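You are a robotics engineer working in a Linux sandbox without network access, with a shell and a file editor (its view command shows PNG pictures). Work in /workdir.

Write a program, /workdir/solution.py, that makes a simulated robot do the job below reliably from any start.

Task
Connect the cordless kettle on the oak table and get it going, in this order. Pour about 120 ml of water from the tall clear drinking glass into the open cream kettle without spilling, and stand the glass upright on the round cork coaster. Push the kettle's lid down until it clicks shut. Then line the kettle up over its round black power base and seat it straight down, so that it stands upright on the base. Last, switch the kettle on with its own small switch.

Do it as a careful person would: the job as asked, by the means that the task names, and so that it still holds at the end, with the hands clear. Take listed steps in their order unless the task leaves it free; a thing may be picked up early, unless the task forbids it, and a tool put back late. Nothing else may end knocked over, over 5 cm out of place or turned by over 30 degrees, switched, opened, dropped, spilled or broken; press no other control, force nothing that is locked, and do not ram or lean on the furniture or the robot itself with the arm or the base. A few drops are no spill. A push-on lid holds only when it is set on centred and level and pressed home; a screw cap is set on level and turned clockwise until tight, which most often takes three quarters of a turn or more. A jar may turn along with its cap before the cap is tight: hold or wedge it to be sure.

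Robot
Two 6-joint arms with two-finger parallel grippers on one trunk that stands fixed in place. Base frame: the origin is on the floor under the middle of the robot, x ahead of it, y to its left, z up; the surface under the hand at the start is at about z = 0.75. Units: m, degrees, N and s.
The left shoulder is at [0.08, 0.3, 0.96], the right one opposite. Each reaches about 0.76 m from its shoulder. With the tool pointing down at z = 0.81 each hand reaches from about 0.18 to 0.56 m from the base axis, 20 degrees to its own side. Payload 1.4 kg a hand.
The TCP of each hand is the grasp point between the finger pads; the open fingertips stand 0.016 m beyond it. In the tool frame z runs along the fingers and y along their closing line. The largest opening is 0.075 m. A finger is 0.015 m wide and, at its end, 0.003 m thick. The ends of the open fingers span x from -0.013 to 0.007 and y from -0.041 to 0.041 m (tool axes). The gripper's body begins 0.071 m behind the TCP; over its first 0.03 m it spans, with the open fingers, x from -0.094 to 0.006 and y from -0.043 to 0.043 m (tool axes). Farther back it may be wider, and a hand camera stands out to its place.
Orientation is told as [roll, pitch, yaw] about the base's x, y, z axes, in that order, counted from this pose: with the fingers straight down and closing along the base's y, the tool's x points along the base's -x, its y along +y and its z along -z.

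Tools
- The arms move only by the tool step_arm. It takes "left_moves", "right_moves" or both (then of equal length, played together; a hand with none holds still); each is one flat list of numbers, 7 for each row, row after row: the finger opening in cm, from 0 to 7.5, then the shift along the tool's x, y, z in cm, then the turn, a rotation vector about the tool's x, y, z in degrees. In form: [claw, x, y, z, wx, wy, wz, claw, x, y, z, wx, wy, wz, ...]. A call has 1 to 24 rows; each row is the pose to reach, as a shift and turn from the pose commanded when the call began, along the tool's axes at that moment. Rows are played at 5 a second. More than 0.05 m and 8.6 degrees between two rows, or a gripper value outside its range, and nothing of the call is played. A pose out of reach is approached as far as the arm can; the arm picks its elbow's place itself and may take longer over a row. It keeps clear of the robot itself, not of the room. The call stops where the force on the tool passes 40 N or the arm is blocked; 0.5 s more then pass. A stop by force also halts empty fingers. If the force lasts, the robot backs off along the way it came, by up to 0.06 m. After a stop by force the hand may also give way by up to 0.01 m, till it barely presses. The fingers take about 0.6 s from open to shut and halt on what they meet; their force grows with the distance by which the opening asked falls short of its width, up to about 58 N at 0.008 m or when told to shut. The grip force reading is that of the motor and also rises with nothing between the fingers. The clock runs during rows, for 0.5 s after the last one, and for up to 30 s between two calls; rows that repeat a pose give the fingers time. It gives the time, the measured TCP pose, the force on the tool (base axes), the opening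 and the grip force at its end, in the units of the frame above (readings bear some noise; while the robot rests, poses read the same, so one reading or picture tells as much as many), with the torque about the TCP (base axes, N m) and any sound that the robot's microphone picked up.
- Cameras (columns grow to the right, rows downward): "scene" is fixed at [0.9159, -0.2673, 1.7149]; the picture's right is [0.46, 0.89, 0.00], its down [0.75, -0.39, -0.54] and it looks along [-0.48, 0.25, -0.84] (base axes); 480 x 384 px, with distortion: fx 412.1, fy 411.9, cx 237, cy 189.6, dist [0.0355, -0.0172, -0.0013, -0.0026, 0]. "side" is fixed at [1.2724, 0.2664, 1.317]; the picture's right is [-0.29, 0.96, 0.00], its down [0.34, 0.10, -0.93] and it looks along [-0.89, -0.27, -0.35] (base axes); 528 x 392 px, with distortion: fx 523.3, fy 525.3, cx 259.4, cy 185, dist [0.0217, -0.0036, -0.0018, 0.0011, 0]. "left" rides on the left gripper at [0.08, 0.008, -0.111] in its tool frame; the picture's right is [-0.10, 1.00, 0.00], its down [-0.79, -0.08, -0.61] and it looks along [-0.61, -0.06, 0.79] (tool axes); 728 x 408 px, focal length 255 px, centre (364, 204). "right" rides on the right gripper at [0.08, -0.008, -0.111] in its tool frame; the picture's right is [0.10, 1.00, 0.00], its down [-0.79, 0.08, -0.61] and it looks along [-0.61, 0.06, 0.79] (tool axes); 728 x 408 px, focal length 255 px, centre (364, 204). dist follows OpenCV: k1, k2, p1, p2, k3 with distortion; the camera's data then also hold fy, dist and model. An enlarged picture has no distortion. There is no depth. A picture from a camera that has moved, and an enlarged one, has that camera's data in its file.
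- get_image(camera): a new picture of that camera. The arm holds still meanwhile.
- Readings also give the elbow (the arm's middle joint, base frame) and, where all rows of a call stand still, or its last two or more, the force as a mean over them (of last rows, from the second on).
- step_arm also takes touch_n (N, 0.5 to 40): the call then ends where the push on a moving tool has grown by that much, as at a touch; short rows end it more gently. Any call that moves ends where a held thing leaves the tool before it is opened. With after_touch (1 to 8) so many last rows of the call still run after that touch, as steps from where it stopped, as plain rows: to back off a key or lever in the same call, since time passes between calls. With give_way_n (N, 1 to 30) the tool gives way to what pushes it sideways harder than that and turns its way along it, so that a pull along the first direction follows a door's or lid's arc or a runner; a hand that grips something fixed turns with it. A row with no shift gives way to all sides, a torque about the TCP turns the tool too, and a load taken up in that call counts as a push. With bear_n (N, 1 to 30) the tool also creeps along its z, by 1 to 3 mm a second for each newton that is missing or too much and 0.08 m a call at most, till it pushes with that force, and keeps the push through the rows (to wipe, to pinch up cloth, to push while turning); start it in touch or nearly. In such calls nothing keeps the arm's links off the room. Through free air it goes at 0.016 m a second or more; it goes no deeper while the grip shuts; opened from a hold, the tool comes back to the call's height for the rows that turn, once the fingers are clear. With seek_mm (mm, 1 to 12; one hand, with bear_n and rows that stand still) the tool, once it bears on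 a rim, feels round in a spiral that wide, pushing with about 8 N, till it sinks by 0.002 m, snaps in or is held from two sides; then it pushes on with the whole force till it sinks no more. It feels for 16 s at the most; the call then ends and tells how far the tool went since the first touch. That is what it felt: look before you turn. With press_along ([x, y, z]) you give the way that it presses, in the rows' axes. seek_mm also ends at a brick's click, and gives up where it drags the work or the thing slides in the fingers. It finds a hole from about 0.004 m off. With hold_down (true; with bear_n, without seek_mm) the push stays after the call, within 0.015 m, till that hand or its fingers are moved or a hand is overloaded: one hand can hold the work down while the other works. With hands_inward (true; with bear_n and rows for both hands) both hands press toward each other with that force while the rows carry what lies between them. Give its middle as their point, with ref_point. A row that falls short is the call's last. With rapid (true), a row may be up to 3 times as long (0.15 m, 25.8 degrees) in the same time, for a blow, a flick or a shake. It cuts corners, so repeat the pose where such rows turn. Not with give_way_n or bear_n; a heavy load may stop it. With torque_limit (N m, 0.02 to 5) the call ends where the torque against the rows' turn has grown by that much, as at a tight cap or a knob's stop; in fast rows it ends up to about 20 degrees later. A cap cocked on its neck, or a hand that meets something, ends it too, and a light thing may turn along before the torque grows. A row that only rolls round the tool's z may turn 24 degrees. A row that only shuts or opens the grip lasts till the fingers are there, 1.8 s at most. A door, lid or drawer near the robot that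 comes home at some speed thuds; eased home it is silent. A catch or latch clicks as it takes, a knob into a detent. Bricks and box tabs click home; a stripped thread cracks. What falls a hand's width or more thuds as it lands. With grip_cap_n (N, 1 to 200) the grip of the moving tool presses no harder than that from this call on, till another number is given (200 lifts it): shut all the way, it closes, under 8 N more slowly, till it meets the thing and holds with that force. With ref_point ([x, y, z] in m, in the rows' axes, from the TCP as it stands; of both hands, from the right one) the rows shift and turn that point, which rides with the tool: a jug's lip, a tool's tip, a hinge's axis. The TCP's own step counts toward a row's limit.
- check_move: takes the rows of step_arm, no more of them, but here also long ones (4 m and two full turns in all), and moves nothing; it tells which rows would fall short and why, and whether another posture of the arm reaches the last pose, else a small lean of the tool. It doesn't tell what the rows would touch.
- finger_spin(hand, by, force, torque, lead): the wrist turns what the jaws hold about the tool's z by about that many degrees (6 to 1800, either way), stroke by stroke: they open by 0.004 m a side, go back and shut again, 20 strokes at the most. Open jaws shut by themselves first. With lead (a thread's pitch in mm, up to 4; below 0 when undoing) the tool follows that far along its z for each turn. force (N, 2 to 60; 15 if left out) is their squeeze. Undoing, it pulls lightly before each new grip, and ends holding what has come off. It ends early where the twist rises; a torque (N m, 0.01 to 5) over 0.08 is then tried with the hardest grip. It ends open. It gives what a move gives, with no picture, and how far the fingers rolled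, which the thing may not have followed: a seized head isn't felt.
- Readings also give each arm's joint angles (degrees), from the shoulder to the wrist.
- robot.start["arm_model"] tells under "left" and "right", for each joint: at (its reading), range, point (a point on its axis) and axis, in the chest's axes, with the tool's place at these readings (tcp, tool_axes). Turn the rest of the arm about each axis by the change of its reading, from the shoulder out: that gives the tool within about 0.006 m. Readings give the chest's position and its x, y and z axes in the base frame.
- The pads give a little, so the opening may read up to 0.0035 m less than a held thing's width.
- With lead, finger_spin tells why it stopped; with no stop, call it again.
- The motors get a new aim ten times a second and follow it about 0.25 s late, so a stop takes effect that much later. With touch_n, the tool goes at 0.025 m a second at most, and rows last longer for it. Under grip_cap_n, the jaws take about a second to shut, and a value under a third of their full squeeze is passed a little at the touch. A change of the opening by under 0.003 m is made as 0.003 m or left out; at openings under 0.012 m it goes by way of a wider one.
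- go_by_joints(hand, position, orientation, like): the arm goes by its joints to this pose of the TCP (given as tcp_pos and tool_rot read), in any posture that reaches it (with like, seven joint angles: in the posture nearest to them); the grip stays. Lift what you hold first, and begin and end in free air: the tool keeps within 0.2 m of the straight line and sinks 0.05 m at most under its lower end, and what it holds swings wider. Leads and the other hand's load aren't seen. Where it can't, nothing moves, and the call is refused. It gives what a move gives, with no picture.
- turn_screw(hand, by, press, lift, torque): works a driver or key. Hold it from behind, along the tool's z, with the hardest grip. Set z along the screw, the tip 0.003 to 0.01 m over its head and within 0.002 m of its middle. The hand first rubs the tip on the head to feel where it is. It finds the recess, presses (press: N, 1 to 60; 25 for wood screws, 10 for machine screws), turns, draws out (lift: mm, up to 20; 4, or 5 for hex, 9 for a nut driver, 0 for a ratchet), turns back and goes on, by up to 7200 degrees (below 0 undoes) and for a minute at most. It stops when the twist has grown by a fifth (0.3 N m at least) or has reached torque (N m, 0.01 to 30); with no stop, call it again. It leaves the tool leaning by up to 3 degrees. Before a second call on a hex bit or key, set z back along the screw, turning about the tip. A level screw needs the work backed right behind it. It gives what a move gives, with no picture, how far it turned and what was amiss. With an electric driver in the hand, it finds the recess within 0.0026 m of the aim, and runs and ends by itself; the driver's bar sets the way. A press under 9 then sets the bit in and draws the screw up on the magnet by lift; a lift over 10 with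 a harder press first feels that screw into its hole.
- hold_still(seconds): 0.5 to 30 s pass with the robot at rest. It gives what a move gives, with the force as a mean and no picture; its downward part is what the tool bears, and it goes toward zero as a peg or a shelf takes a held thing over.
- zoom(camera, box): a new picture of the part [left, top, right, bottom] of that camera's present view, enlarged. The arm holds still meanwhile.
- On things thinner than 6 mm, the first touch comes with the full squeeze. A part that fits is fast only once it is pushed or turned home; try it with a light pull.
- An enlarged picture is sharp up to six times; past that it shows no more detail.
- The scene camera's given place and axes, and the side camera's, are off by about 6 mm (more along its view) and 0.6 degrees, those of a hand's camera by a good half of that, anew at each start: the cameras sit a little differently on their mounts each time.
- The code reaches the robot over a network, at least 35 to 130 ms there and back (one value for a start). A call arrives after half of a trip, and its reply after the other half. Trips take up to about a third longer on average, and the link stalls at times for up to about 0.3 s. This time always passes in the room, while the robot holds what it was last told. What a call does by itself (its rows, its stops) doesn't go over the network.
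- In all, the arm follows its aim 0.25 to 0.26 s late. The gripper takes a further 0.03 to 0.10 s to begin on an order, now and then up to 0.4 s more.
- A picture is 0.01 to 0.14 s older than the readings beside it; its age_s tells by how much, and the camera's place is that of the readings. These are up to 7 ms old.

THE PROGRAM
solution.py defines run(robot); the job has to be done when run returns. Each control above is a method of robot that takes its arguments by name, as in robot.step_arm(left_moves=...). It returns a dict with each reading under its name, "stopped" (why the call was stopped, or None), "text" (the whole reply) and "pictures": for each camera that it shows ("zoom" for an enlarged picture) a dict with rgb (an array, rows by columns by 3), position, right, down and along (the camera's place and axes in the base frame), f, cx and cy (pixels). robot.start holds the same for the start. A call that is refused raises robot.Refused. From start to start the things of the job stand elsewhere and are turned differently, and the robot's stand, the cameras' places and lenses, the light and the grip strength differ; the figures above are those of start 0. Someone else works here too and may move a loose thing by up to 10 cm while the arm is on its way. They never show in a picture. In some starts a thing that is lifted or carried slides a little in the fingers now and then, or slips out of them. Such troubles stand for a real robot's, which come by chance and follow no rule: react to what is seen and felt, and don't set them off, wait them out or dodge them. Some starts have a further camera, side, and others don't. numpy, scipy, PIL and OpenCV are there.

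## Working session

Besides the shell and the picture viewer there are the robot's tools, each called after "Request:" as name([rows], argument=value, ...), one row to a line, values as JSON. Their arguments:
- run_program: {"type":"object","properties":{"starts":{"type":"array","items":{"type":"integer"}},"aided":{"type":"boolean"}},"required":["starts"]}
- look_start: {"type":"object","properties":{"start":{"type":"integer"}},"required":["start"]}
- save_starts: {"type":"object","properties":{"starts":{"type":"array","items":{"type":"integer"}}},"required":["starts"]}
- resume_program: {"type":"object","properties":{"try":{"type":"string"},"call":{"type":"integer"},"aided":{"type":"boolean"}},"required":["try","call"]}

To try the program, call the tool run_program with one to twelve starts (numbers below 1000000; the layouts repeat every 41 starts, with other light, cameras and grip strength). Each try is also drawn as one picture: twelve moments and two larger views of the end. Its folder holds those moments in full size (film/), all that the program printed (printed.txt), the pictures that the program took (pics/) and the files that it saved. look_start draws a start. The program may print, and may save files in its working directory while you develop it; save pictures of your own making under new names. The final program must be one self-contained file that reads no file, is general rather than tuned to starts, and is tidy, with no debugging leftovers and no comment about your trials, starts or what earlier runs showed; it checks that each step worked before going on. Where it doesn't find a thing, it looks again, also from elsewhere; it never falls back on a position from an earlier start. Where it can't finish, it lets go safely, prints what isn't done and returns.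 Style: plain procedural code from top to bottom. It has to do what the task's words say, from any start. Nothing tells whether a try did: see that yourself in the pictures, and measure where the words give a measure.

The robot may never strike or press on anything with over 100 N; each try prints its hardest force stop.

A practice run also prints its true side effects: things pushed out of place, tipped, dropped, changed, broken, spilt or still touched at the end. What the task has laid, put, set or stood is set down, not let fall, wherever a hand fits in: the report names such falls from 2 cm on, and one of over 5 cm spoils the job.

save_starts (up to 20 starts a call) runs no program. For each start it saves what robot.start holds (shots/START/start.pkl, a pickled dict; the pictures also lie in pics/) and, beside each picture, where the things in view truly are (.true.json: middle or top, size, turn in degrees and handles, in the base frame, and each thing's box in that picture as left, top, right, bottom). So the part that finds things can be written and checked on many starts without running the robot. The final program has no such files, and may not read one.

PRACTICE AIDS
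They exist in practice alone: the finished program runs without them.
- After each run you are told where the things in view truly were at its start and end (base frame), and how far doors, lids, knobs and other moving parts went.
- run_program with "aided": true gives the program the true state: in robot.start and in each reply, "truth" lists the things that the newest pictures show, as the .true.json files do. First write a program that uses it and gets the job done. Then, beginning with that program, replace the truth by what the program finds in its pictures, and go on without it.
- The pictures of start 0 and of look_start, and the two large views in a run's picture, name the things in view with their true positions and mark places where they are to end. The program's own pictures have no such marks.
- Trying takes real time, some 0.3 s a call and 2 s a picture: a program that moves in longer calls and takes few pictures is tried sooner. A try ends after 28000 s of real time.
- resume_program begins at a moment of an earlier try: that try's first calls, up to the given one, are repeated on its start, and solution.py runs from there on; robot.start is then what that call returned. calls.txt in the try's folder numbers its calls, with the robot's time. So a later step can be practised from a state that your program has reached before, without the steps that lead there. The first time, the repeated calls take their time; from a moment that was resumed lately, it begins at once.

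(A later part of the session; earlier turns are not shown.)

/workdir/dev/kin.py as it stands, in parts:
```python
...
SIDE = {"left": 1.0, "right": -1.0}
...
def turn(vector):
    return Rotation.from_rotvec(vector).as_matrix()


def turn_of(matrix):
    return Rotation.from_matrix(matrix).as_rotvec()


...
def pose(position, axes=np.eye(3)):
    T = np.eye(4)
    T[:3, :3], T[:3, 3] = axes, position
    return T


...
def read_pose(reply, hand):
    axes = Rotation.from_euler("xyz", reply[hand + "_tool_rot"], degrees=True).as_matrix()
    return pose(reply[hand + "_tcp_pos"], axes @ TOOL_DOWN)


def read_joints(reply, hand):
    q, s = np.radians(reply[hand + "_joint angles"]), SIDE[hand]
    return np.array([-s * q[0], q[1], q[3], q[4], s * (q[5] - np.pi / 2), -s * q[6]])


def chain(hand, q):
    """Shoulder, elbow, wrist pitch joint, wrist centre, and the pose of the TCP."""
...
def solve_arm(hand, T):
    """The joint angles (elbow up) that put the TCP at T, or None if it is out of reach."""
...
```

View /workdir/runs/005_start0/film.png

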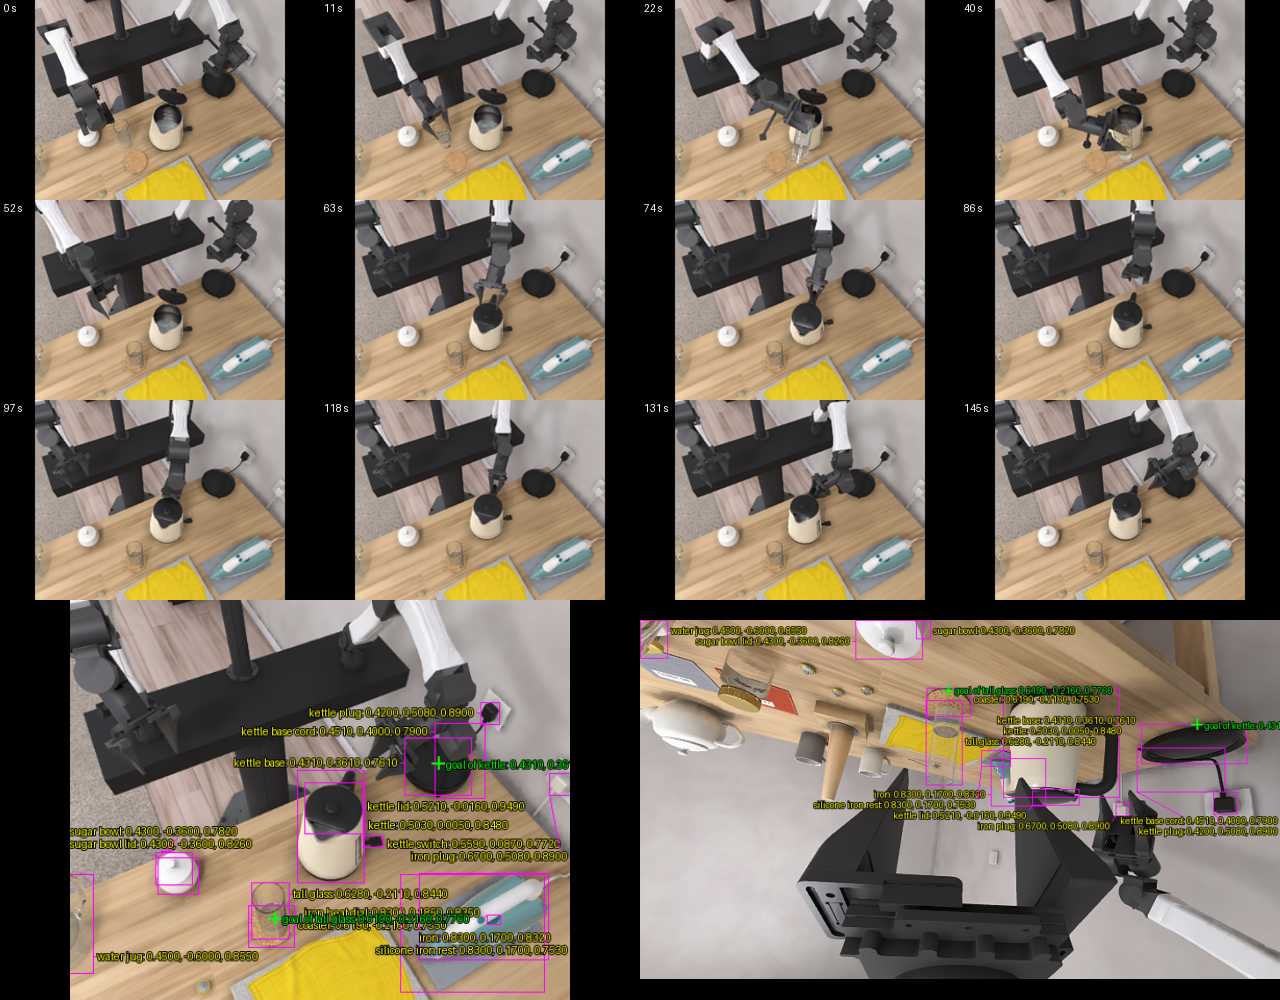

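```bash
cd /workdir; ls runs/005_start0/pics | grep png; head -50 runs/005_start0/calls.txt; cat dev/mont.py dev/plan0c.py
```

```text
000_left.png
000_right.png
000_scene.png
000_side.png
007_right.png
009_right.png
012_right.png
014_right.png
018_zoom.png
019_right.png
022_zoom.png
023_right.png
026_zoom.png
027_right.png
029_zoom.png
030_right.png
033_zoom.png
034_right.png
036_zoom.png
037_right.png
038_zoom.png
041_zoom.png
043_zoom.png
046_zoom.png
047_right.png
058_zoom.png
059_zoom.png
064_left.png
066_zoom.png
071_zoom.png
072_zoom.png
079_left.png
085_zoom.png
086_left.png
098_left.png
105_zoom.png
106_left.png
118_left.png
124_zoom.png
125_left.png
137_left.png
143_zoom.png
144_left.png
1 1.2 s step_arm
2 2.4 s step_arm
3 5.3 s step_arm
4 6.7 s step_arm
5 7.5 s step_arm
6 7.6 s get_image
7 9.0 s step_arm
8 9.1 s get_image
9 10.6 s step_arm
10 10.7 s get_image
11 12.1 s step_arm
12 12.2 s get_image
13 14.8 s step_arm
14 15.7 s step_arm
15 15.8 s zoom
16 15.9 s get_image
17 18.9 s step_arm
18 19.7 s step_arm
19 19.8 s zoom
20 19.9 s get_image
21 22.0 s step_arm
22 22.0 s zoom
23 22.1 s get_image
24 24.6 s step_arm
25 24.9 s zoom
26 24.9 s get_image
27 27.4 s step_arm
28 27.5 s zoom
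29 27.6 s get_image
30 30.1 s step_arm
31 30.2 s zoom
32 30.3 s get_image
33 30.4 s zoom
34 32.9 s hold_still
35 33.0 s zoom
36 35.6 s hold_still
37 35.7 s zoom
38 39.9 s step_arm
39 40.0 s zoom
40 40.1 s get_image
41 42.5 s step_arm
42 43.5 s step_arm
43 45.1 s step_arm
44 46.2 s step_arm
45 47.2 s step_arm
46 48.2 s step_arm
47 49.2 s step_arm
48 51.8 s step_arm
49 51.9 s zoom
50 52.0 s zoom
import sys, cv2, numpy as np, os
def mont(files,out,W=1900,scale=1.0):
    ims=[]
    for f in files:
        im=cv2.imread(f) if isinstance(f,str) else f
        if im is None: continue
        if scale!=1: im=cv2.resize(im,None,fx=scale,fy=scale,interpolation=cv2.INTER_CUBIC if scale>1 else cv2.INTER_AREA)
        im=im.copy()
        if isinstance(f,str): cv2.putText(im,os.path.basename(f)[:-4],(3,14),0,0.5,(0,0,255),1)
        ims.append(im)
    rows=[];cur=[];w=0
    for im in ims:
        if cur and w+im.shape[1]>W: rows.append(cur);cur=[];w=0
        cur.append(im);w+=im.shape[1]
    rows.append(cur)
    Wm=max(sum(i.shape[1] for i in r) for r in rows)
    R=[]
    for r in rows:
        h=max(i.shape[0] for i in r); a=np.zeros((h,Wm,3),np.uint8);x=0
        for i in r: a[:i.shape[0],x:x+i.shape[1]]=i;x+=i.shape[1]
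        R.append(a)
    cv2.imwrite(out,np.vstack(R),[1,92])
if __name__=='__main__':
    mont(sys.argv[3:],sys.argv[1],scale=float(sys.argv[2]))
def rot(axis,a):
    a=np.asarray(a,float); c,s=np.cos(a),np.sin(a); R=np.zeros(a.shape+(4,4)); i,j=(axis+1)%3,(axis+2)%3
    R[...,axis,axis]=R[...,3,3]=1; R[...,i,i]=R[...,j,j]=c; R[...,j,i]=s; R[...,i,j]=-s; return R
def at(x=0,y=0,z=0):
    x,y,z=np.broadcast_arrays(x,y,z); T=np.zeros(x.shape+(4,4))+np.eye(4); T[...,0,3]=x;T[...,1,3]=y;T[...,2,3]=z; return T
def inv(T): return np.linalg.inv(T)
def place(T,P): return P@np.swapaxes(T[...,:3,:3],-1,-2)+T[...,None,:3,3]
def ik(hand,T):
    w=(T@[-0.0442,0,-0.1664,1])[...,:3]-[0.06,0.3*SIDE[hand],0.96]
    swing=np.arctan2(w[...,1],w[...,0]); L=rot(2,-swing)@T
    side=np.arcsin(np.clip(L[...,1,2],-1,1)); pitch=np.arctan2(L[...,0,2],L[...,2,2])%(2*np.pi)
    rest=rot(0,side)@rot(1,-pitch)@L
    out,up=np.hypot(w[...,0],w[...,1])-0.02-WRIST*np.sin(pitch),w[...,2]-WRIST*np.cos(pitch)
    bend=np.arccos(np.clip((out**2+up**2-UPPER**2-FORE**2)/(2*UPPER*FORE),-1,1))
    lift=np.arctan2(out,up)-np.arctan2(FORE*np.sin(bend),UPPER+FORE*np.cos(bend))
    return np.stack([swing,lift,bend+FORE_BEND,wrap(pitch-lift-bend-FORE_BEND),side,np.arctan2(rest[...,1,0],rest[...,0,0])],-1)
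def frames(hand,q):
    a=at(0.06,0.3*SIDE[hand],0.96)@rot(2,q[...,0])@at(0.02)@rot(1,q[...,1])
    b=a@at(z=UPPER)@rot(1,q[...,2]-FORE_BEND); c=b@at(z=FORE)@rot(1,q[...,3]+FORE_BEND)
    return a,b,c,c@at(z=WRIST)@rot(0,-q[...,4])@rot(2,q[...,5])@at(0.0442,0,0.1664)
LO=np.radians([-120,-85,28,-85,-82,-115]); HI=np.radians([120,115,168,85,82,115])
def slack(q): return np.degrees(np.minimum(q-LO,HI-q).min(-1))
def fingers(w):
    P=[]
    for z,x0,x1,t in [(0.016,-0.008,0.006,0.003),(0,-0.02,0.008,0.005),(-0.02,-0.033,0.01,0.010),(-0.04,-0.05,0.012,0.016),(-0.055,-0.07,0.013,0.02),(-0.067,-0.094,0.014,0.022)]:
        for x in np.linspace(x0,x1,int((x1-x0)/0.017)+2):
            for s in(-1,1): P+=[(x,s*w/2,z),(x,s*(w/2+t),z)]
    return np.array(P)
PALM=np.array([(x,y,z,0.003) for x in np.linspace(-0.091,0.003,6) for y in np.linspace(-0.045,0.045,5) for z in(-0.073,-0.095)]+[(-0.044,0,z,0.032) for z in(-0.12,-0.145,-0.17)]
  +[(x,0,-0.118,0.007) for x in (0,0.02,0.04,0.06)]+[(0.087,0,-0.119,0.022)])
def body(hand,q):
    a,b,c,T=frames(hand,q)
    A=np.array([(0,0,z,0.04) for z in(0.15,0.21,0.264)]);B=np.array([(0,0,z,0.04) for z in (0.05,0.1,0.15,0.2,0.25)]);C=np.array([(0,0,0.04,0.035),(-0.06,0,0.074,0.035)])
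    return np.concatenate([place(F,X[:,:3]) for F,X in((a,A),(b,B),(c,C),(T,PALM))],-2),np.r_[A[:,3],B[:,3],C[:,3],PALM[:,3]]
def d_cyl(X,r,z0,z1):
    a=np.hypot(X[...,0],X[...,1])-r; b=np.maximum(z0-X[...,2],X[...,2]-z1)
    return np.hypot(np.maximum(a,0),np.maximum(b,0))+np.minimum(np.maximum(a,b),0)
def d_seg(X,a,b):
    a,b=np.array(a),np.array(b); t=np.clip((X-a)@(b-a)/((b-a)@(b-a)),0,1); return np.linalg.norm(X-a-t[...,None]*(b-a),axis=-1)
HP=[(0.06,0,0.178),(0.105,0,0.180),(0.121,0,0.16),(0.127,0,0.07),(0.11,0,0.047),(0.075,0,0.037)]
def lidT(a): return at(0.062,0,0.199)@rot(1,a)@at(-0.062,0,-0.199)
def d_kettle(X,K,lid,handle=True,withlid=True):
    X=place(inv(K),X); d=d_cyl(X,np.interp(X[...,2],[0.03,0.196],[0.078,0.06]),0,0.196)
    d=np.minimum(d,d_seg(X,(-0.05,0,0.183),(-0.064,0,0.188))-0.012)
    d=np.minimum(d,d_seg(X,(0.035,-0.06,0.022),(0.058,-0.1,0.022))-0.013)
    if handle:
        for a,b in zip(HP,HP[1:]): d=np.minimum(d,d_seg(X,a,b)-0.0115)
    if withlid:
        L=place(inv(lidT(lid)),X); d=np.minimum(d,np.maximum(d_cyl(L,0.0585,0.192,0.204),-0.042-L[...,0])); d=np.minimum(d,d_cyl(L-[-0.008,0,0],0.016,0.2,0.226))
    return d
def d_room(X,hand):
    d=X[...,2]-0.75
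    d=np.minimum(d,np.maximum(X[...,0]-0.14,X[...,2]-0.81)); d=np.minimum(d,d_cyl(X-[0.06,0.3*SIDE[hand],0],0.05,0.8,1.0))
    return np.minimum(d,0.46-abs(X[...,1]+(0.02 if hand=='left' else 0)*0))
def tool4(yaw,down,roll=0): return rot(2,np.radians(yaw))@rot(1,np.radians(90+down))@rot(2,np.radians(roll))
GL=np.array([(0.03*np.cos(a),0.03*np.sin(a),z) for a in np.arange(10)*np.pi/5 for z in np.linspace(0,0.176,7)])
```

```bash
cd /workdir; P=runs/005_start0/pics; python3 dev/mont.py v/e2a.jpg 1 $P/018_zoom.png $P/022_zoom.png $P/026_zoom.png $P/029_zoom.png $P/033_zoom.png $P/036_zoom.png $P/038_zoom.png $P/041_zoom.png $P/043_zoom.png $P/046_zoom.png $P/058_zoom.png $P/059_zoom.png; python3 dev/mont.py v/e2b.jpg 1 $P/007_right.png $P/009_right.png $P/012_right.png $P/014_right.png $P/023_right.png $P/030_right.png $P/037_right.png $P/047_right.png
```

```text
(no output)
```

View /workdir/v/e2a.jpg

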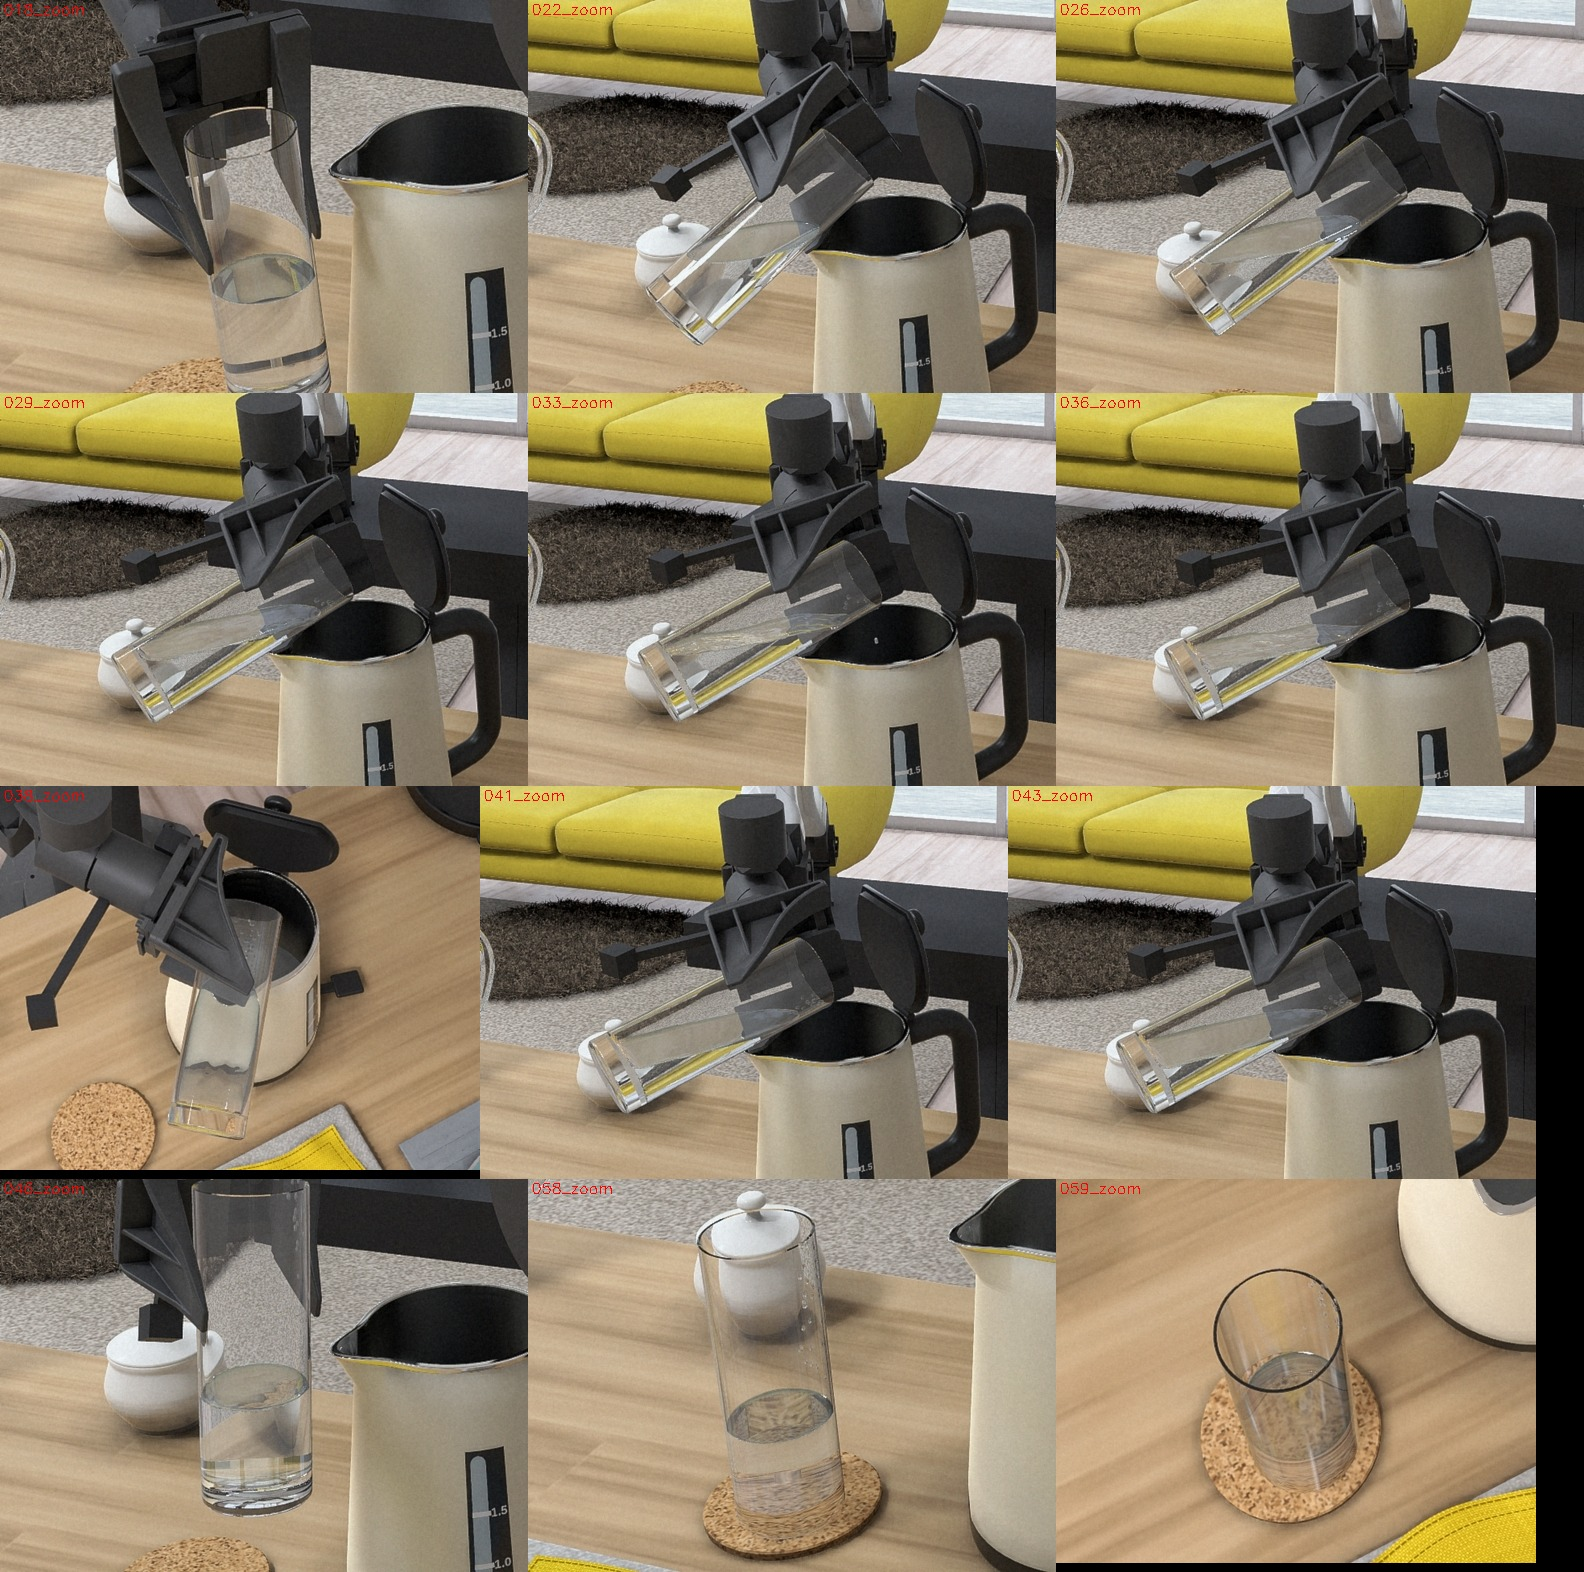

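View /workdir/v/e2b.jpg

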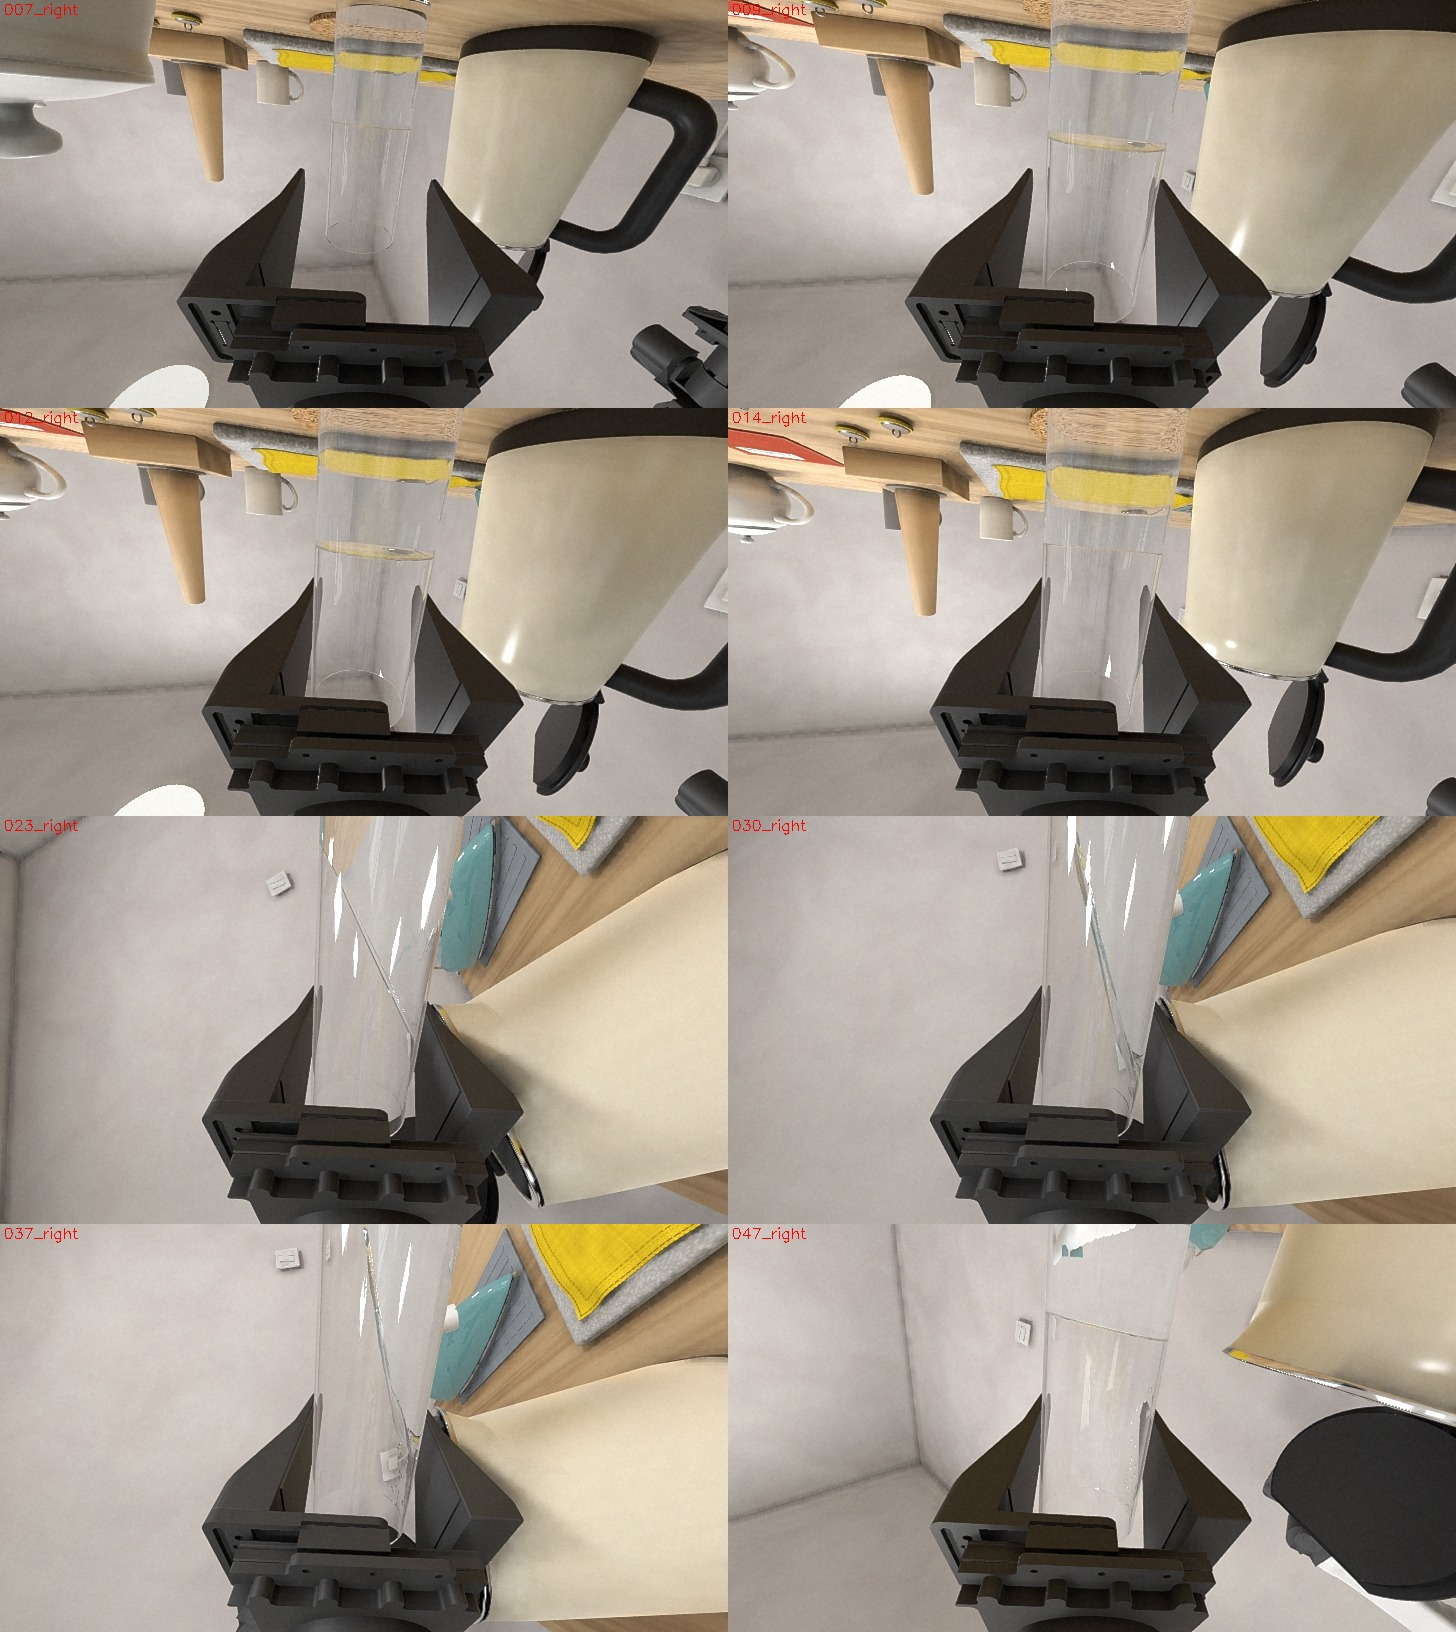

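```bash
cd /workdir; cat > dev/an2.py <<'E'
import pickle,sys,numpy as np
exec(open('dev/kin.py').read())
np.set_printoptions(precision=4, suppress=True, linewidth=200)
L=pickle.load(open('runs/005_start0/log.pkl','rb'))
h='right'
prev=None
for i,e in enumerate(L[:50]):
    r=e['r']
    if 'right_moves' in e['kw']:
        m=np.array(e['kw']['right_moves']).reshape(-1,7); C=L[i-1]['cmd'][h] if i else None
        if i and L[i-1]['r'].get('stopped'): C=read_pose(L[i-1]['r'],h)
        if C is None: continue
        T=C@pose(m[-1,1:4]/100,turn(np.radians(m[-1,4:])))
        M=read_pose(r,h)
        print(i+1,len(m),'t',r['time'],'cmd',T[:3,3],'dp',((M[:3,3]-T[:3,3])*1000).round(1),'dq',np.degrees(read_joints(r,h)-solve_arm(h,T)).round(1),r['right_force'],r['stopped'])
print(L[20]['r']['text']); print(L[33]['r']['text']); print(L[10]['r']['text'])
print(L[10]['r']['truth'])
E
python3 dev/an2.py
```

```text
2 3 t 2.4 cmd [ 0.3987 -0.3007  0.9845] dp [ 0.1  1.2 -3.1] dq [ 0.2  0.4  0.2 -0.1 -0.   0.1] [-3.9, -0.6, -2.4] None
3 12 t 5.3 cmd [ 0.4316 -0.2334  0.9867] dp [ 0.9 -2.5 -0.1] dq [-0.2  0.1 -0.5  0.8 -0.3 -0.2] [4.0, -0.5, 1.5] None
4 4 t 6.7 cmd [ 0.4422 -0.231   0.885 ] dp [ 2.3 -0.1  5.3] dq [ 0.1 -0.7 -0.3  0.2 -0.4 -0.2] [0.7, 0.0, 3.4] None
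5 1 t 7.5 cmd [ 0.4398 -0.2307  0.8801] dp [ 2.7 -0.1  4.6] dq [ 0.1 -0.5 -0.4  0.3 -0.3 -0.4] [0.6, 0.4, 3.3] None
7 4 t 9.0 cmd [ 0.5088 -0.2195  0.8792] dp [-0.4 -1.   3.5] dq [-0.  -0.4  0.4 -0.7 -0.1 -0.5] [-3.5, -1.0, 3.1] None
9 1 t 10.6 cmd [ 0.5088 -0.2195  0.8792] dp [0.2 0.  3.5] dq [ 0.1 -0.3  0.2 -0.6 -0.1 -0.1] [-2.2, -1.1, 3.1] None
11 4 t 12.1 cmd [ 0.5096 -0.2199  0.9497] dp [-18.   -3.2 -42.7] dq [-0.   2.2  2.   3.5 -0.1 -0.2] [1.7, 0.0, -9.6] None
13 10 t 14.8 cmd [ 0.6597 -0.1276  0.9612] dp [ -9.1  -2.2 -32.6] dq [ 0.2  1.1  1.5  3.2 -1.6  0.1] [-9.5, -0.9, -3.4] None
14 2 t 15.7 cmd [ 0.6668 -0.1256  1.0028] dp [ -8.9  -2.3 -54.3] dq [ 0.2  2.6  1.7  4.4 -1.7 -0. ] [-3.0, 0.5, -8.2] None
17 12 t 18.9 cmd [ 0.6355 -0.1001  1.0549] dp [  1.7  -7.6 -54.3] dq [-0.6  2.6  0.3  5.9 -0.5  1.6] [9.5, -0.3, -4.9] None
18 1 t 19.7 cmd [ 0.6293 -0.0966  1.0728] dp [ -0.8  -1.8 -65.5] dq [-0.2  2.9  0.9  6.6 -0.1  1.9] [7.1, 1.8, -5.3] None
21 5 t 22.0 cmd [ 0.6212 -0.0929  1.0779] dp [  0.5   0.3 -71.3] dq [-0.2  2.9  0.9  7.8  0.5  3.2] [-0.7, -0.5, -0.1] stopped in row 5 (right hand): the arm was blocked; the commanded pose is now the measured one
24 7 t 24.6 cmd [ 0.6185 -0.0923  1.0806] dp [ -0.7   0.  -73.6] dq [-0.   2.3  1.4  8.7  0.1  2.8] [-1.4, -0.7, -1.2] stopped in row 7 (right hand): the arm was blocked; the commanded pose is now the measured one
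27 7 t 27.4 cmd [ 0.6169 -0.0922  1.084 ] dp [  0.4   1.  -75.7] dq [0.  2.4 1.4 9.  0.  2.9] [-0.8, -0.6, -0.1] stopped in row 7 (right hand): the arm was blocked; the commanded pose is now the measured one
30 7 t 30.1 cmd [ 0.6158 -0.0921  1.0863] dp [  0.6   0.2 -76.4] dq [-0.1  2.7  1.9  7.6  0.3  2.8] [1.4, -0.2, -0.9] stopped in row 7 (right hand): the arm was blocked; the commanded pose is now the measured one
38 18 t 39.9 cmd [ 0.6665 -0.1197  1.018 ] dp [-5.7 -0.   1.5] dq [ 0.3 -1.6  2.5 -0.9 -0.8 -0.2] [-10.2, -1.4, -3.9] None
41 9 t 42.5 cmd [ 0.6208 -0.2101  0.9719] dp [ -1.6  -1.2 -21.8] dq [-0.1  2.   0.4 -0.3 -0.2 -0.4] [6.4, 0.5, -6.9] None
42 2 t 43.5 cmd [ 0.6151 -0.216   0.9427] dp [ -2.4   1.8 -14.6] dq [ 0.3  1.6  0.7 -1.5 -0.2 -0.6] [1.6, -0.4, -4.1] None
43 5 t 45.1 cmd [ 0.6159 -0.2157  0.9225] dp [-1.5  1.2 -7.8] dq [ 0.3  0.7  0.1 -0.  -0.2 -0.6] [-2.2, -1.0, -1.5] None
44 3 t 46.2 cmd [ 0.6164 -0.2156  0.9124] dp [-1.1  1.3 -7.2] dq [ 0.2  0.7 -0.   0.2 -0.2 -0.6] [-3.1, 0.1, -2.1] None
45 2 t 47.2 cmd [ 0.6166 -0.2156  0.9073] dp [-0.7  1.3 -8.4] dq [ 0.2  1.  -0.2  0.2 -0.2 -0.6] [-5.1, -0.1, -1.7] None
46 2 t 48.2 cmd [ 0.6168 -0.2155  0.9023] dp [-0.5  1.1 -7.4] dq [ 0.2  0.9 -0.2  0.1 -0.2 -0.6] [-3.6, 0.5, -1.6] None
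47 1 t 49.2 cmd [ 0.6168 -0.2155  0.9023] dp [ 9.2  2.1 15.8] dq [ 0.1  0.9 -1.3 -3.8 -0.  -0.6] [-1.2, 0.4, -2.5] None
48 10 t 51.8 cmd [ 0.5097 -0.216   1.0607] dp [-7.3 -0.   9.1] dq [ 0.4 -1.9  5.5 -9.6 -0.7 -0.8] [-0.5, -0.6, -3.3] None
time: 22.0
left_tcp_pos: [0.3972, 0.3029, 0.9815]
left_tool_rot: [0.3, 0.3, 0.0]
left_force: [-0.4, 0.4, 0.2]
left_wrist_torque: [0.03, 0.01, 0.0]
left_grip_width: 0.0749
left_gripper_force: 0.0
left_joint angles: [-0.3, 24.9, 0.0, 73.8, 81.6, 90.3, -0.3]
left_elbow: [0.1911, 0.3011, 1.199]
right_tcp_pos: [0.6217, -0.0926, 1.0066]
right_tool_rot: [-86.0, -22.7, 127.4]
right_force: [-0.7, -0.5, -0.1]
right_wrist_torque: [0.07, 0.14, 0.06]
right_grip_width: 0.0597
right_gripper_force: 58.1
right_joint angles: [18.4, 30.1, 0.0, 109.9, -46.1, 69.5, -68.6]
right_elbow: [0.205, -0.2521, 1.1882]
right joints allow a turn about the tool's z of: [180.0, -40.0]
chest position: [-0.0003, -0.0001, 0.9599]
chest axes: [[1.0, 0.0, 0.0], [0.0, 1.0, 0.0], [0.0, 0.0, 1.0]]
stops so far: 1
stopped in row 5 (right hand): the arm was blocked; the commanded pose is now the measured one
time: 32.9
left_tcp_pos: [0.3973, 0.3029, 0.9815]
left_tool_rot: [0.3, 0.3, 0.0]
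left_force: [0.5, 0.7, -1.0]
left_mean force: [0.04, 0.02, -0.04]
left_wrist_torque: [0.02, 0.03, 0.01]
left_grip_width: 0.0749
left_gripper_force: 0.0
left_joint angles: [-0.3, 24.9, 0.0, 73.8, 81.6, 90.3, -0.3]
left_elbow: [0.1911, 0.3011, 1.199]
right_tcp_pos: [0.6164, -0.0919, 1.0099]
right_tool_rot: [-88.2, -12.7, 127.6]
right_force: [0.5, 0.7, -0.2]
right_mean force: [0.68, 0.12, -0.52]
right_wrist_torque: [0.07, 0.41, 0.03]
right_grip_width: 0.0597
right_gripper_force: 57.6
right_joint angles: [19.3, 30.5, 0.0, 112.6, -51.3, 71.2, -77.9]
right_elbow: [0.2051, -0.249, 1.187]
chest position: [-0.0003, -0.0001, 0.9599]
chest axes: [[1.0, 0.0, 0.0], [0.0, 1.0, 0.0], [0.0, 0.0, 1.0]]
stops so far: 4
time: 12.1
left_tcp_pos: [0.3968, 0.3029, 0.9813]
left_tool_rot: [0.3, 0.4, 0.0]
left_force: [-0.2, 0.0, -1.9]
left_wrist_torque: [0.03, -0.03, -0.01]
left_grip_width: 0.0749
left_gripper_force: 0.1
left_joint angles: [-0.3, 24.9, 0.0, 73.9, 81.6, 90.3, -0.3]
left_elbow: [0.1911, 0.3011, 1.199]
right_tcp_pos: [0.4916, -0.2231, 0.907]
right_tool_rot: [8.3, -70.4, 3.3]
right_force: [1.7, 0.0, -9.6]
right_wrist_torque: [0.02, -0.2, -0.03]
right_grip_width: 0.0597
right_gripper_force: 57.6
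right_joint angles: [8.7, 9.5, 0.0, 143.9, -44.0, 86.9, 1.8]
right_elbow: [0.123, -0.2902, 1.22]
right joints allow a turn about the tool's z of: [110.0, -120.0]
chest position: [-0.0002, -0.0001, 0.9599]
chest axes: [[1.0, 0.0, -0.0001], [0.0, 1.0, 0.0], [0.0001, 0.0, 1.0]]
[{'name': 'tall glass', 'centre': [0.494, -0.225, 0.86], 'size': [0.06, 0.06, 0.176], 'yaw': -179.0, 'tilt': 8, 'foot_top_z': [0.768, 0.952]}, {'name': 'kettle', 'centre': [0.548, -0.017, 0.848], 'size': [0.219, 0.156, 0.196], 'yaw': 136.0, 'tilt': 0, 'foot_top_z': [0.75, 0.946], 'handles': [[0.481, 0.048, 0.863]]}, {'name': 'coaster', 'centre': [0.619, -0.216, 0.753], 'size': [0.1, 0.1, 0.006], 'yaw': 92.0, 'tilt': 0, 'foot_top_z': [0.75, 0.756]}, {'name': 'kettle lid', 'centre': [0.532, -0.002, 1.006], 'handles': [[0.518, 0.013, 1.026]], 'moves': 'turns', 'axis': [-0.7, -0.72, 0.0], 'pivot': [0.527, 0.004, 0.949], 'now': 81.8, 'shut_open': [0.0, 82.0]}, {'name': 'kettle base', 'top': [0.431, 0.361, 0.767], 'size': [0.02, 0.02], 'yaw': -53.0}, {'name': 'kettle switch', 'centre': [0.598, 0.069, 0.772], 'handles': [[0.6, 0.074, 0.776]], 'moves': 'turns', 'axis': [-0.97, 0.25, 0.0], 'pivot': [0.589, 0.031, 0.772], 'now': 0.0, 'shut_open': [0.0, 14.0]}, {'name': 'sugar bowl lid', 'centre': [0.43, -0.36, 0.826], 'size': [0.078, 0.078, 0.036], 'yaw': 90.0, 'tilt': 0, 'foot_top_z': [0.808, 0.844], 'handles': [[0.43, -0.36, 0.84]]}, {'name': 'sugar bowl', 'centre': [0.43, -0.36, 0.782], 'size': [0.089, 0.089, 0.065], 'yaw': 90.0, 'tilt': 0, 'foot_top_z': [0.75, 0.815]}, {'name': 'kettle plug', 'centre': [0.42, 0.508, 0.89], 'size': [0.036, 0.04, 0.043], 'yaw': 0.0, 'tilt': 90, 'foot_top_z': [0.87, 0.91]}, {'name': 'kettle base cord', 'centre': [0.451, 0.4, 0.79], 'corners': [[0.42, 0.496, 0.853], [0.506, 0.305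, 0.76], [0.514, 0.311, 0.753], [0.42, 0.497, 0.86]], 'top_z': 0.86}, {'name': 'kettle base', 'centre': [0.431, 0.361, 0.761], 'size': [0.179, 0.179, 0.023], 'yaw': -53.0, 'tilt': 0, 'foot_top_z': [0.75, 0.773]}, {'name': 'upholstery button', 'centre': [0.675, -0.39, 0.758], 'size': [0.028, 0.028, 0.017], 'yaw': 90.0, 'tilt': 0, 'foot_top_z': [0.75, 0.767]}, {'name': 'upholstery button', 'centre': [0.72, -0.45, 0.758], 'size': [0.028, 0.028, 0.017], 'yaw': 90.0, 'tilt': 0, 'foot_top_z': [0.75, 0.767]}, {'name': 'iron plug', 'centre': [0.67, 0.508, 0.89], 'size': [0.036, 0.04, 0.043], 'yaw': 0.0, 'tilt': 90, 'foot_top_z': [0.87, 0.91]}, {'name': 'armrest cover', 'centre': [0.82, -0.166, 0.765], 'corners': [[0.716, -0.019, 0.769], [0.716, -0.311, 0.766], [0.944, -0.323, 0.765], [0.943, -0.029, 0.765]], 'top_z': 0.769, 'own_corners': [[0.944, -0.323, 0.765], [0.943, -0.029, 0.765], [0.716, -0.019, 0.769], [0.716, -0.311, 0.766]], 'lies_open': 1.0}, {'name': 'pressing board', 'centre': [0.822, -0.17, 0.757], 'size': [0.345, 0.245, 0.014], 'yaw': 90.0, 'tilt': 0, 'foot_top_z': [0.75, 0.764]}]
```

```bash
cd /workdir; cat > dev/an3.py <<'E'
import pickle,sys,numpy as np
exec(open('dev/kin.py').read()); exec(open('dev/plan0c.py').read())
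np.set_printoptions(precision=2, suppress=True, linewidth=200)
L=pickle.load(open('runs/005_start0/log.pkl','rb'))
def jac(h,q):
    T=chain(h,q)[1]; J=np.zeros((6,6))
    for i in range(6):
        d=np.zeros(6); d[i]=1e-5; U=chain(h,q+d)[1]; J[:3,i]=(U[:3,3]-T[:3,3])/1e-5; J[3:,i]=turn_of(U[:3,:3]@T[:3,:3].T)/1e-5
    return J
X=[];Y=[]
for i,e in enumerate(L):
    r=e['r']
    for h in SIDE:
        if h+'_moves' not in e['kw'] or (h=='right' and i>=20): continue
        q=read_joints(r,h); dq=q-solve_arm(h,e['cmd'][h]); tau=jac(h,q).T@np.r_[r[h+'_force'],r[h+'_wrist_torque']]
        X.append(dq);Y.append(tau); print(i+1,h,np.degrees(dq),tau)
X=np.array(X);Y=np.array(Y)
for j in range(6):
    k=np.polyfit(X[:,j],Y[:,j],1); print(j,k,np.std(Y[:,j]-np.polyval(k,X[:,j])))
E
python3 dev/an3.py
```

```text
1 left [ 0.05  0.37  0.74 -0.3   0.   -0.05] [ 0.    0.73  0.83  0.24 -0.01 -0.  ]
2 right [ 0.18  0.41  0.19 -0.1  -0.    0.08] [-0.19  0.61  1.27  0.76 -0.09 -0.04]
3 right [-0.22  0.08 -0.46  0.83 -0.25 -0.17] [-0.43 -0.26 -1.36 -0.52 -0.21 -0.1 ]
4 right [ 0.09 -0.66 -0.29  0.22 -0.37 -0.22] [-0.07 -1.26 -1.22 -0.79 -0.05 -0.05]
5 right [ 0.08 -0.52 -0.39  0.33 -0.34 -0.44] [ 0.08 -1.22 -1.17 -0.77  0.02  0.01]
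7 right [-0.03 -0.39  0.41 -0.7  -0.14 -0.47] [-0.2  -1.15  0.05 -0.46 -0.07 -0.04]
9 right [ 0.07 -0.29  0.21 -0.6  -0.14 -0.07] [-0.36 -1.07 -0.17 -0.39 -0.15 -0.09]
11 right [-0.04  2.16  2.    3.47 -0.12 -0.15] [-0.16  3.73  2.87  1.63 -0.12 -0.05]
13 right [ 0.2   1.12  1.49  3.15 -1.58  0.08] [0.97 2.2  3.37 1.6  0.69 0.22]
14 right [ 0.21  2.6   1.68  4.39 -1.69 -0.02] [0.72 4.86 3.9  1.71 0.02 0.1 ]
17 right [-0.65  2.6   0.27  5.88 -0.46  1.61] [-1.93  3.55  0.83  1.01 -0.68  0.28]
18 right [-0.2   2.87  0.94  6.62 -0.14  1.95] [-0.46  3.68  1.3   1.19 -0.3   0.38]
52 left [ 0.21  0.68  0.31  0.24  0.25 -0.42] [ 0.36 -0.28 -0.66 -0.45  0.1   0.02]
53 left [ 0.32  0.76  0.62  0.18  0.2  -0.33] [0.28 1.17 1.31 0.67 0.17 0.01]
55 left [ 0.31 -0.43  1.02 -0.58 -0.54  0.31] [ 0.3   1.51  2.68  2.26  0.02 -0.04]
57 left [ 0.09  1.48 -0.49 -0.33 -0.23  0.12] [ 0.13 -1.1  -2.04 -1.75  0.03  0.11]
58 left [ 0.29 -0.04  0.49 -0.1  -0.45  0.3 ] [ 0.48  0.85  2.19  2.15  0.09 -0.03]
59 left [ 0.31 -3.54  7.06 -3.71 -0.34  0.25] [-0.66  0.15  0.67  1.   -0.23 -0.04]
62 left [ 0.02  0.76  0.4  -0.45  0.33 -0.39] [ 0.1  -0.41 -2.23 -1.43  0.13  0.04]
63 left [ 0.28 -0.03  0.15 -0.41 -0.23  0.02] [ 0.08 -0.59  0.16  0.28  0.01  0.  ]
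64 left [ 0.37 -0.07  0.3  -0.62 -0.37 -0.07] [ 0.42 -0.72 -1.38 -0.71  0.11  0.11]
65 left [ 0.37 -0.2   1.08 -0.12 -0.56  0.03] [ 0.17 -0.52  0.8   0.65 -0.05 -0.02]
66 left [ 0.37 -0.1   0.78  0.08 -0.36  0.13] [-0.08  0.52  1.62  0.87  0.03  0.02]
68 left [0.31 3.59 1.47 0.49 0.28 0.49] [-0.17  4.52  2.99  0.84  0.11  0.07]
69 left [0.35 4.2  1.9  2.78 0.8  0.07] [-0.18  4.68  3.43  1.17  0.17  0.04]
70 left [ 0.18  4.12  2.02  4.38  1.02 -0.25] [ 0.29  4.04  0.56 -0.52  0.28  0.06]
74 left [ 0.24  0.24  0.92  6.27  0.67 -0.31] [ 0.64 -0.62  0.47  0.49  0.18  0.  ]
75 left [ 0.19 -0.87  0.73  3.19  0.07 -0.08] [ 0.12 -1.08  1.44  1.13 -0.01  0.05]
76 left [ 0.19 -0.77  0.73  0.59  0.07 -0.08] [-0.06 -0.38  0.81  0.61 -0.01 -0.01]
77 left [ 0.01  1.28  1.18 -1.31  0.13 -0.68] [-0.62  1.6   0.99  0.17 -0.12 -0.08]
78 left [ 0.45 -1.26  2.84 -1.39 -0.67  0.29] [ 0.34  1.88  3.1   2.83  0.13 -0.06]
79 left [ 0.3   0.58 -0.38  0.13 -0.68  0.12] [ 0.22 -0.97 -1.32 -0.9   0.07  0.08]
80 left [ 0.2   1.06  0.44 -0.44 -0.46  0.04] [0.66 0.46 0.59 0.41 0.24 0.08]
81 left [ 0.28 -0.36  0.26 -0.21 -0.52 -0.  ] [-0.03  0.31  1.6   1.64 -0.05 -0.05]
82 left [ 0.28 -0.26  0.26 -0.31 -0.42 -0.  ] [-0.11 -0.24  0.87  0.81 -0.05 -0.12]
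84 left [ 0.32  2.34  1.93 -1.38 -0.3   0.05] [-0.02  6.48  6.72  4.04 -0.02 -0.2 ]
85 left [ 0.45  3.89  2.54  0.91 -0.02 -0.13] [ 0.01  2.56 -0.64 -2.51  0.16  0.15]
86 left [ 0.27  5.44  3.06  3.21  0.46 -0.2 ] [ 0.42  6.77  4.07  0.71  0.21 -0.01]
90 left [ 0.33  3.05  0.29  6.08  0.35 -0.25] [ 0.04 -0.38 -1.84 -1.89  0.03  0.11]
91 left [ 0.08 -1.54 -0.06  3.56  0.26 -0.02] [-0.2  -2.49 -0.17  0.96 -0.07  0.01]
92 left [ 0.08 -0.64  0.04  1.16  0.26 -0.02] [ 0.05 -0.95 -0.26  0.24 -0.   -0.02]
93 left [ 0.05 -1.45  3.39 -2.24  0.26 -0.21] [-0.26  1.09  2.08  2.1  -0.08 -0.17]
94 left [ 0.09  0.58 -0.33  0.18  0.12  0.23] [ 0.25  0.19 -0.92 -0.37  0.21  0.15]
95 left [ 0.42  0.17  0.59  0.26 -0.36  0.19] [ 0.15 -0.63  0.74  0.15 -0.13  0.01]
96 left [ 0.33  0.45  0.68 -0.08 -0.51 -0.03] [ 0.02 -0.04  0.61  0.23 -0.06  0.01]
97 left [ 0.38  0.03  0.64  0.31 -0.66  0.05] [ 0.36 -0.4   1.19  0.29 -0.07  0.07]
98 left [ 0.28 -0.07  0.54 -0.19 -0.26 -0.15] [ 0.27 -0.78  0.06 -0.16 -0.1  -0.03]
100 left [ 0.11  2.85  1.24 -0.12  0.3  -0.08] [0.49 4.13 1.15 0.69 0.5  0.17]
101 left [ 0.11  3.23  1.79  3.2   0.86 -0.15] [-0.07  4.05  2.56  1.28  0.18  0.08]
102 left [ 0.    3.61  2.34  6.41  1.42 -0.11] [-0.33  4.24  3.25  1.74  0.06  0.03]
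106 left [ 0.07  1.09  1.44  6.25  0.76 -0.19] [ 0.2   0.1   0.64  0.27  0.05 -0.03]
107 left [ 0.06 -0.54  0.25 -0.05 -0.3  -0.14] [-0.17 -1.5   0.5  -0.01 -0.33 -0.08]
108 left [ 0.06  0.16  0.25 -0.35 -0.4  -0.14] [-0.22 -0.48  0.11 -0.06 -0.16  0.01]
109 left [-0.2   1.35 -0.03 -1.4   0.54 -0.69] [-0.07  0.54 -0.41 -0.14  0.13 -0.03]
110 left [-0.06 -0.36  1.01 -0.71 -0.05 -0.43] [-1.71  0.79  2.15  1.48 -0.13 -0.32]
111 left [ 0.14 -0.03 -0.34  0.11 -0.22  0.31] [-0.53 -0.64  0.13  0.41 -0.34 -0.09]
112 left [ 0.17  0.25 -0.27  0.02 -0.43  0.53] [-0.15 -0.08  0.35  0.29 -0.09 -0.06]
113 left [ 0.33  0.23 -1.03  1.15 -0.54  0.61] [-0.01 -0.83 -0.16  0.22 -0.3  -0.08]
114 left [ 0.63  0.23 -0.53  0.45 -0.94 -0.89] [ 0.76 -0.33 -0.29  0.07 -0.34 -0.33]
116 left [ 0.39  3.08  1.19 -1.69  0.47 -0.86] [-0.06  3.47  1.81  0.04  0.43 -0.17]
117 left [ 0.45  4.19  2.62  0.72  3.05 -1.64] [ 0.06  5.16  2.87  0.22  1.15 -0.22]
118 left [ 0.2   4.6   3.55  2.92  5.34 -2.61] [-0.25  5.41  3.89  1.1   1.35 -0.44]
122 left [ 0.44  1.55  1.32  5.95  2.83 -2.64] [ 0.81  1.04  1.12  0.72  0.35 -0.39]
123 left [ 0.99 -1.24  0.    2.73 -2.12 -0.9 ] [ 2.66 -2.63 -0.92  0.25 -0.55 -0.11]
124 left [ 0.19 -0.84  0.    0.23 -0.62 -0.7 ] [ 0.19 -0.57  0.01  0.31 -0.26 -0.18]
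125 left [ 0.08  0.23  0.77 -0.38  0.29  0.24] [-1.25  0.46  1.07  0.74 -0.08 -0.17]
0 [107.56  -0.33] 0.41937445907025134
1 [59.12  0.06] 1.2916905184045733
2 [42.96  0.24] 1.3833928426659097
3 [0.89 0.45] 1.0730116197333972
4 [11.95  0.02] 0.2210642492378953
5 [ 8.6 -0. ] 0.09638907482747816
```

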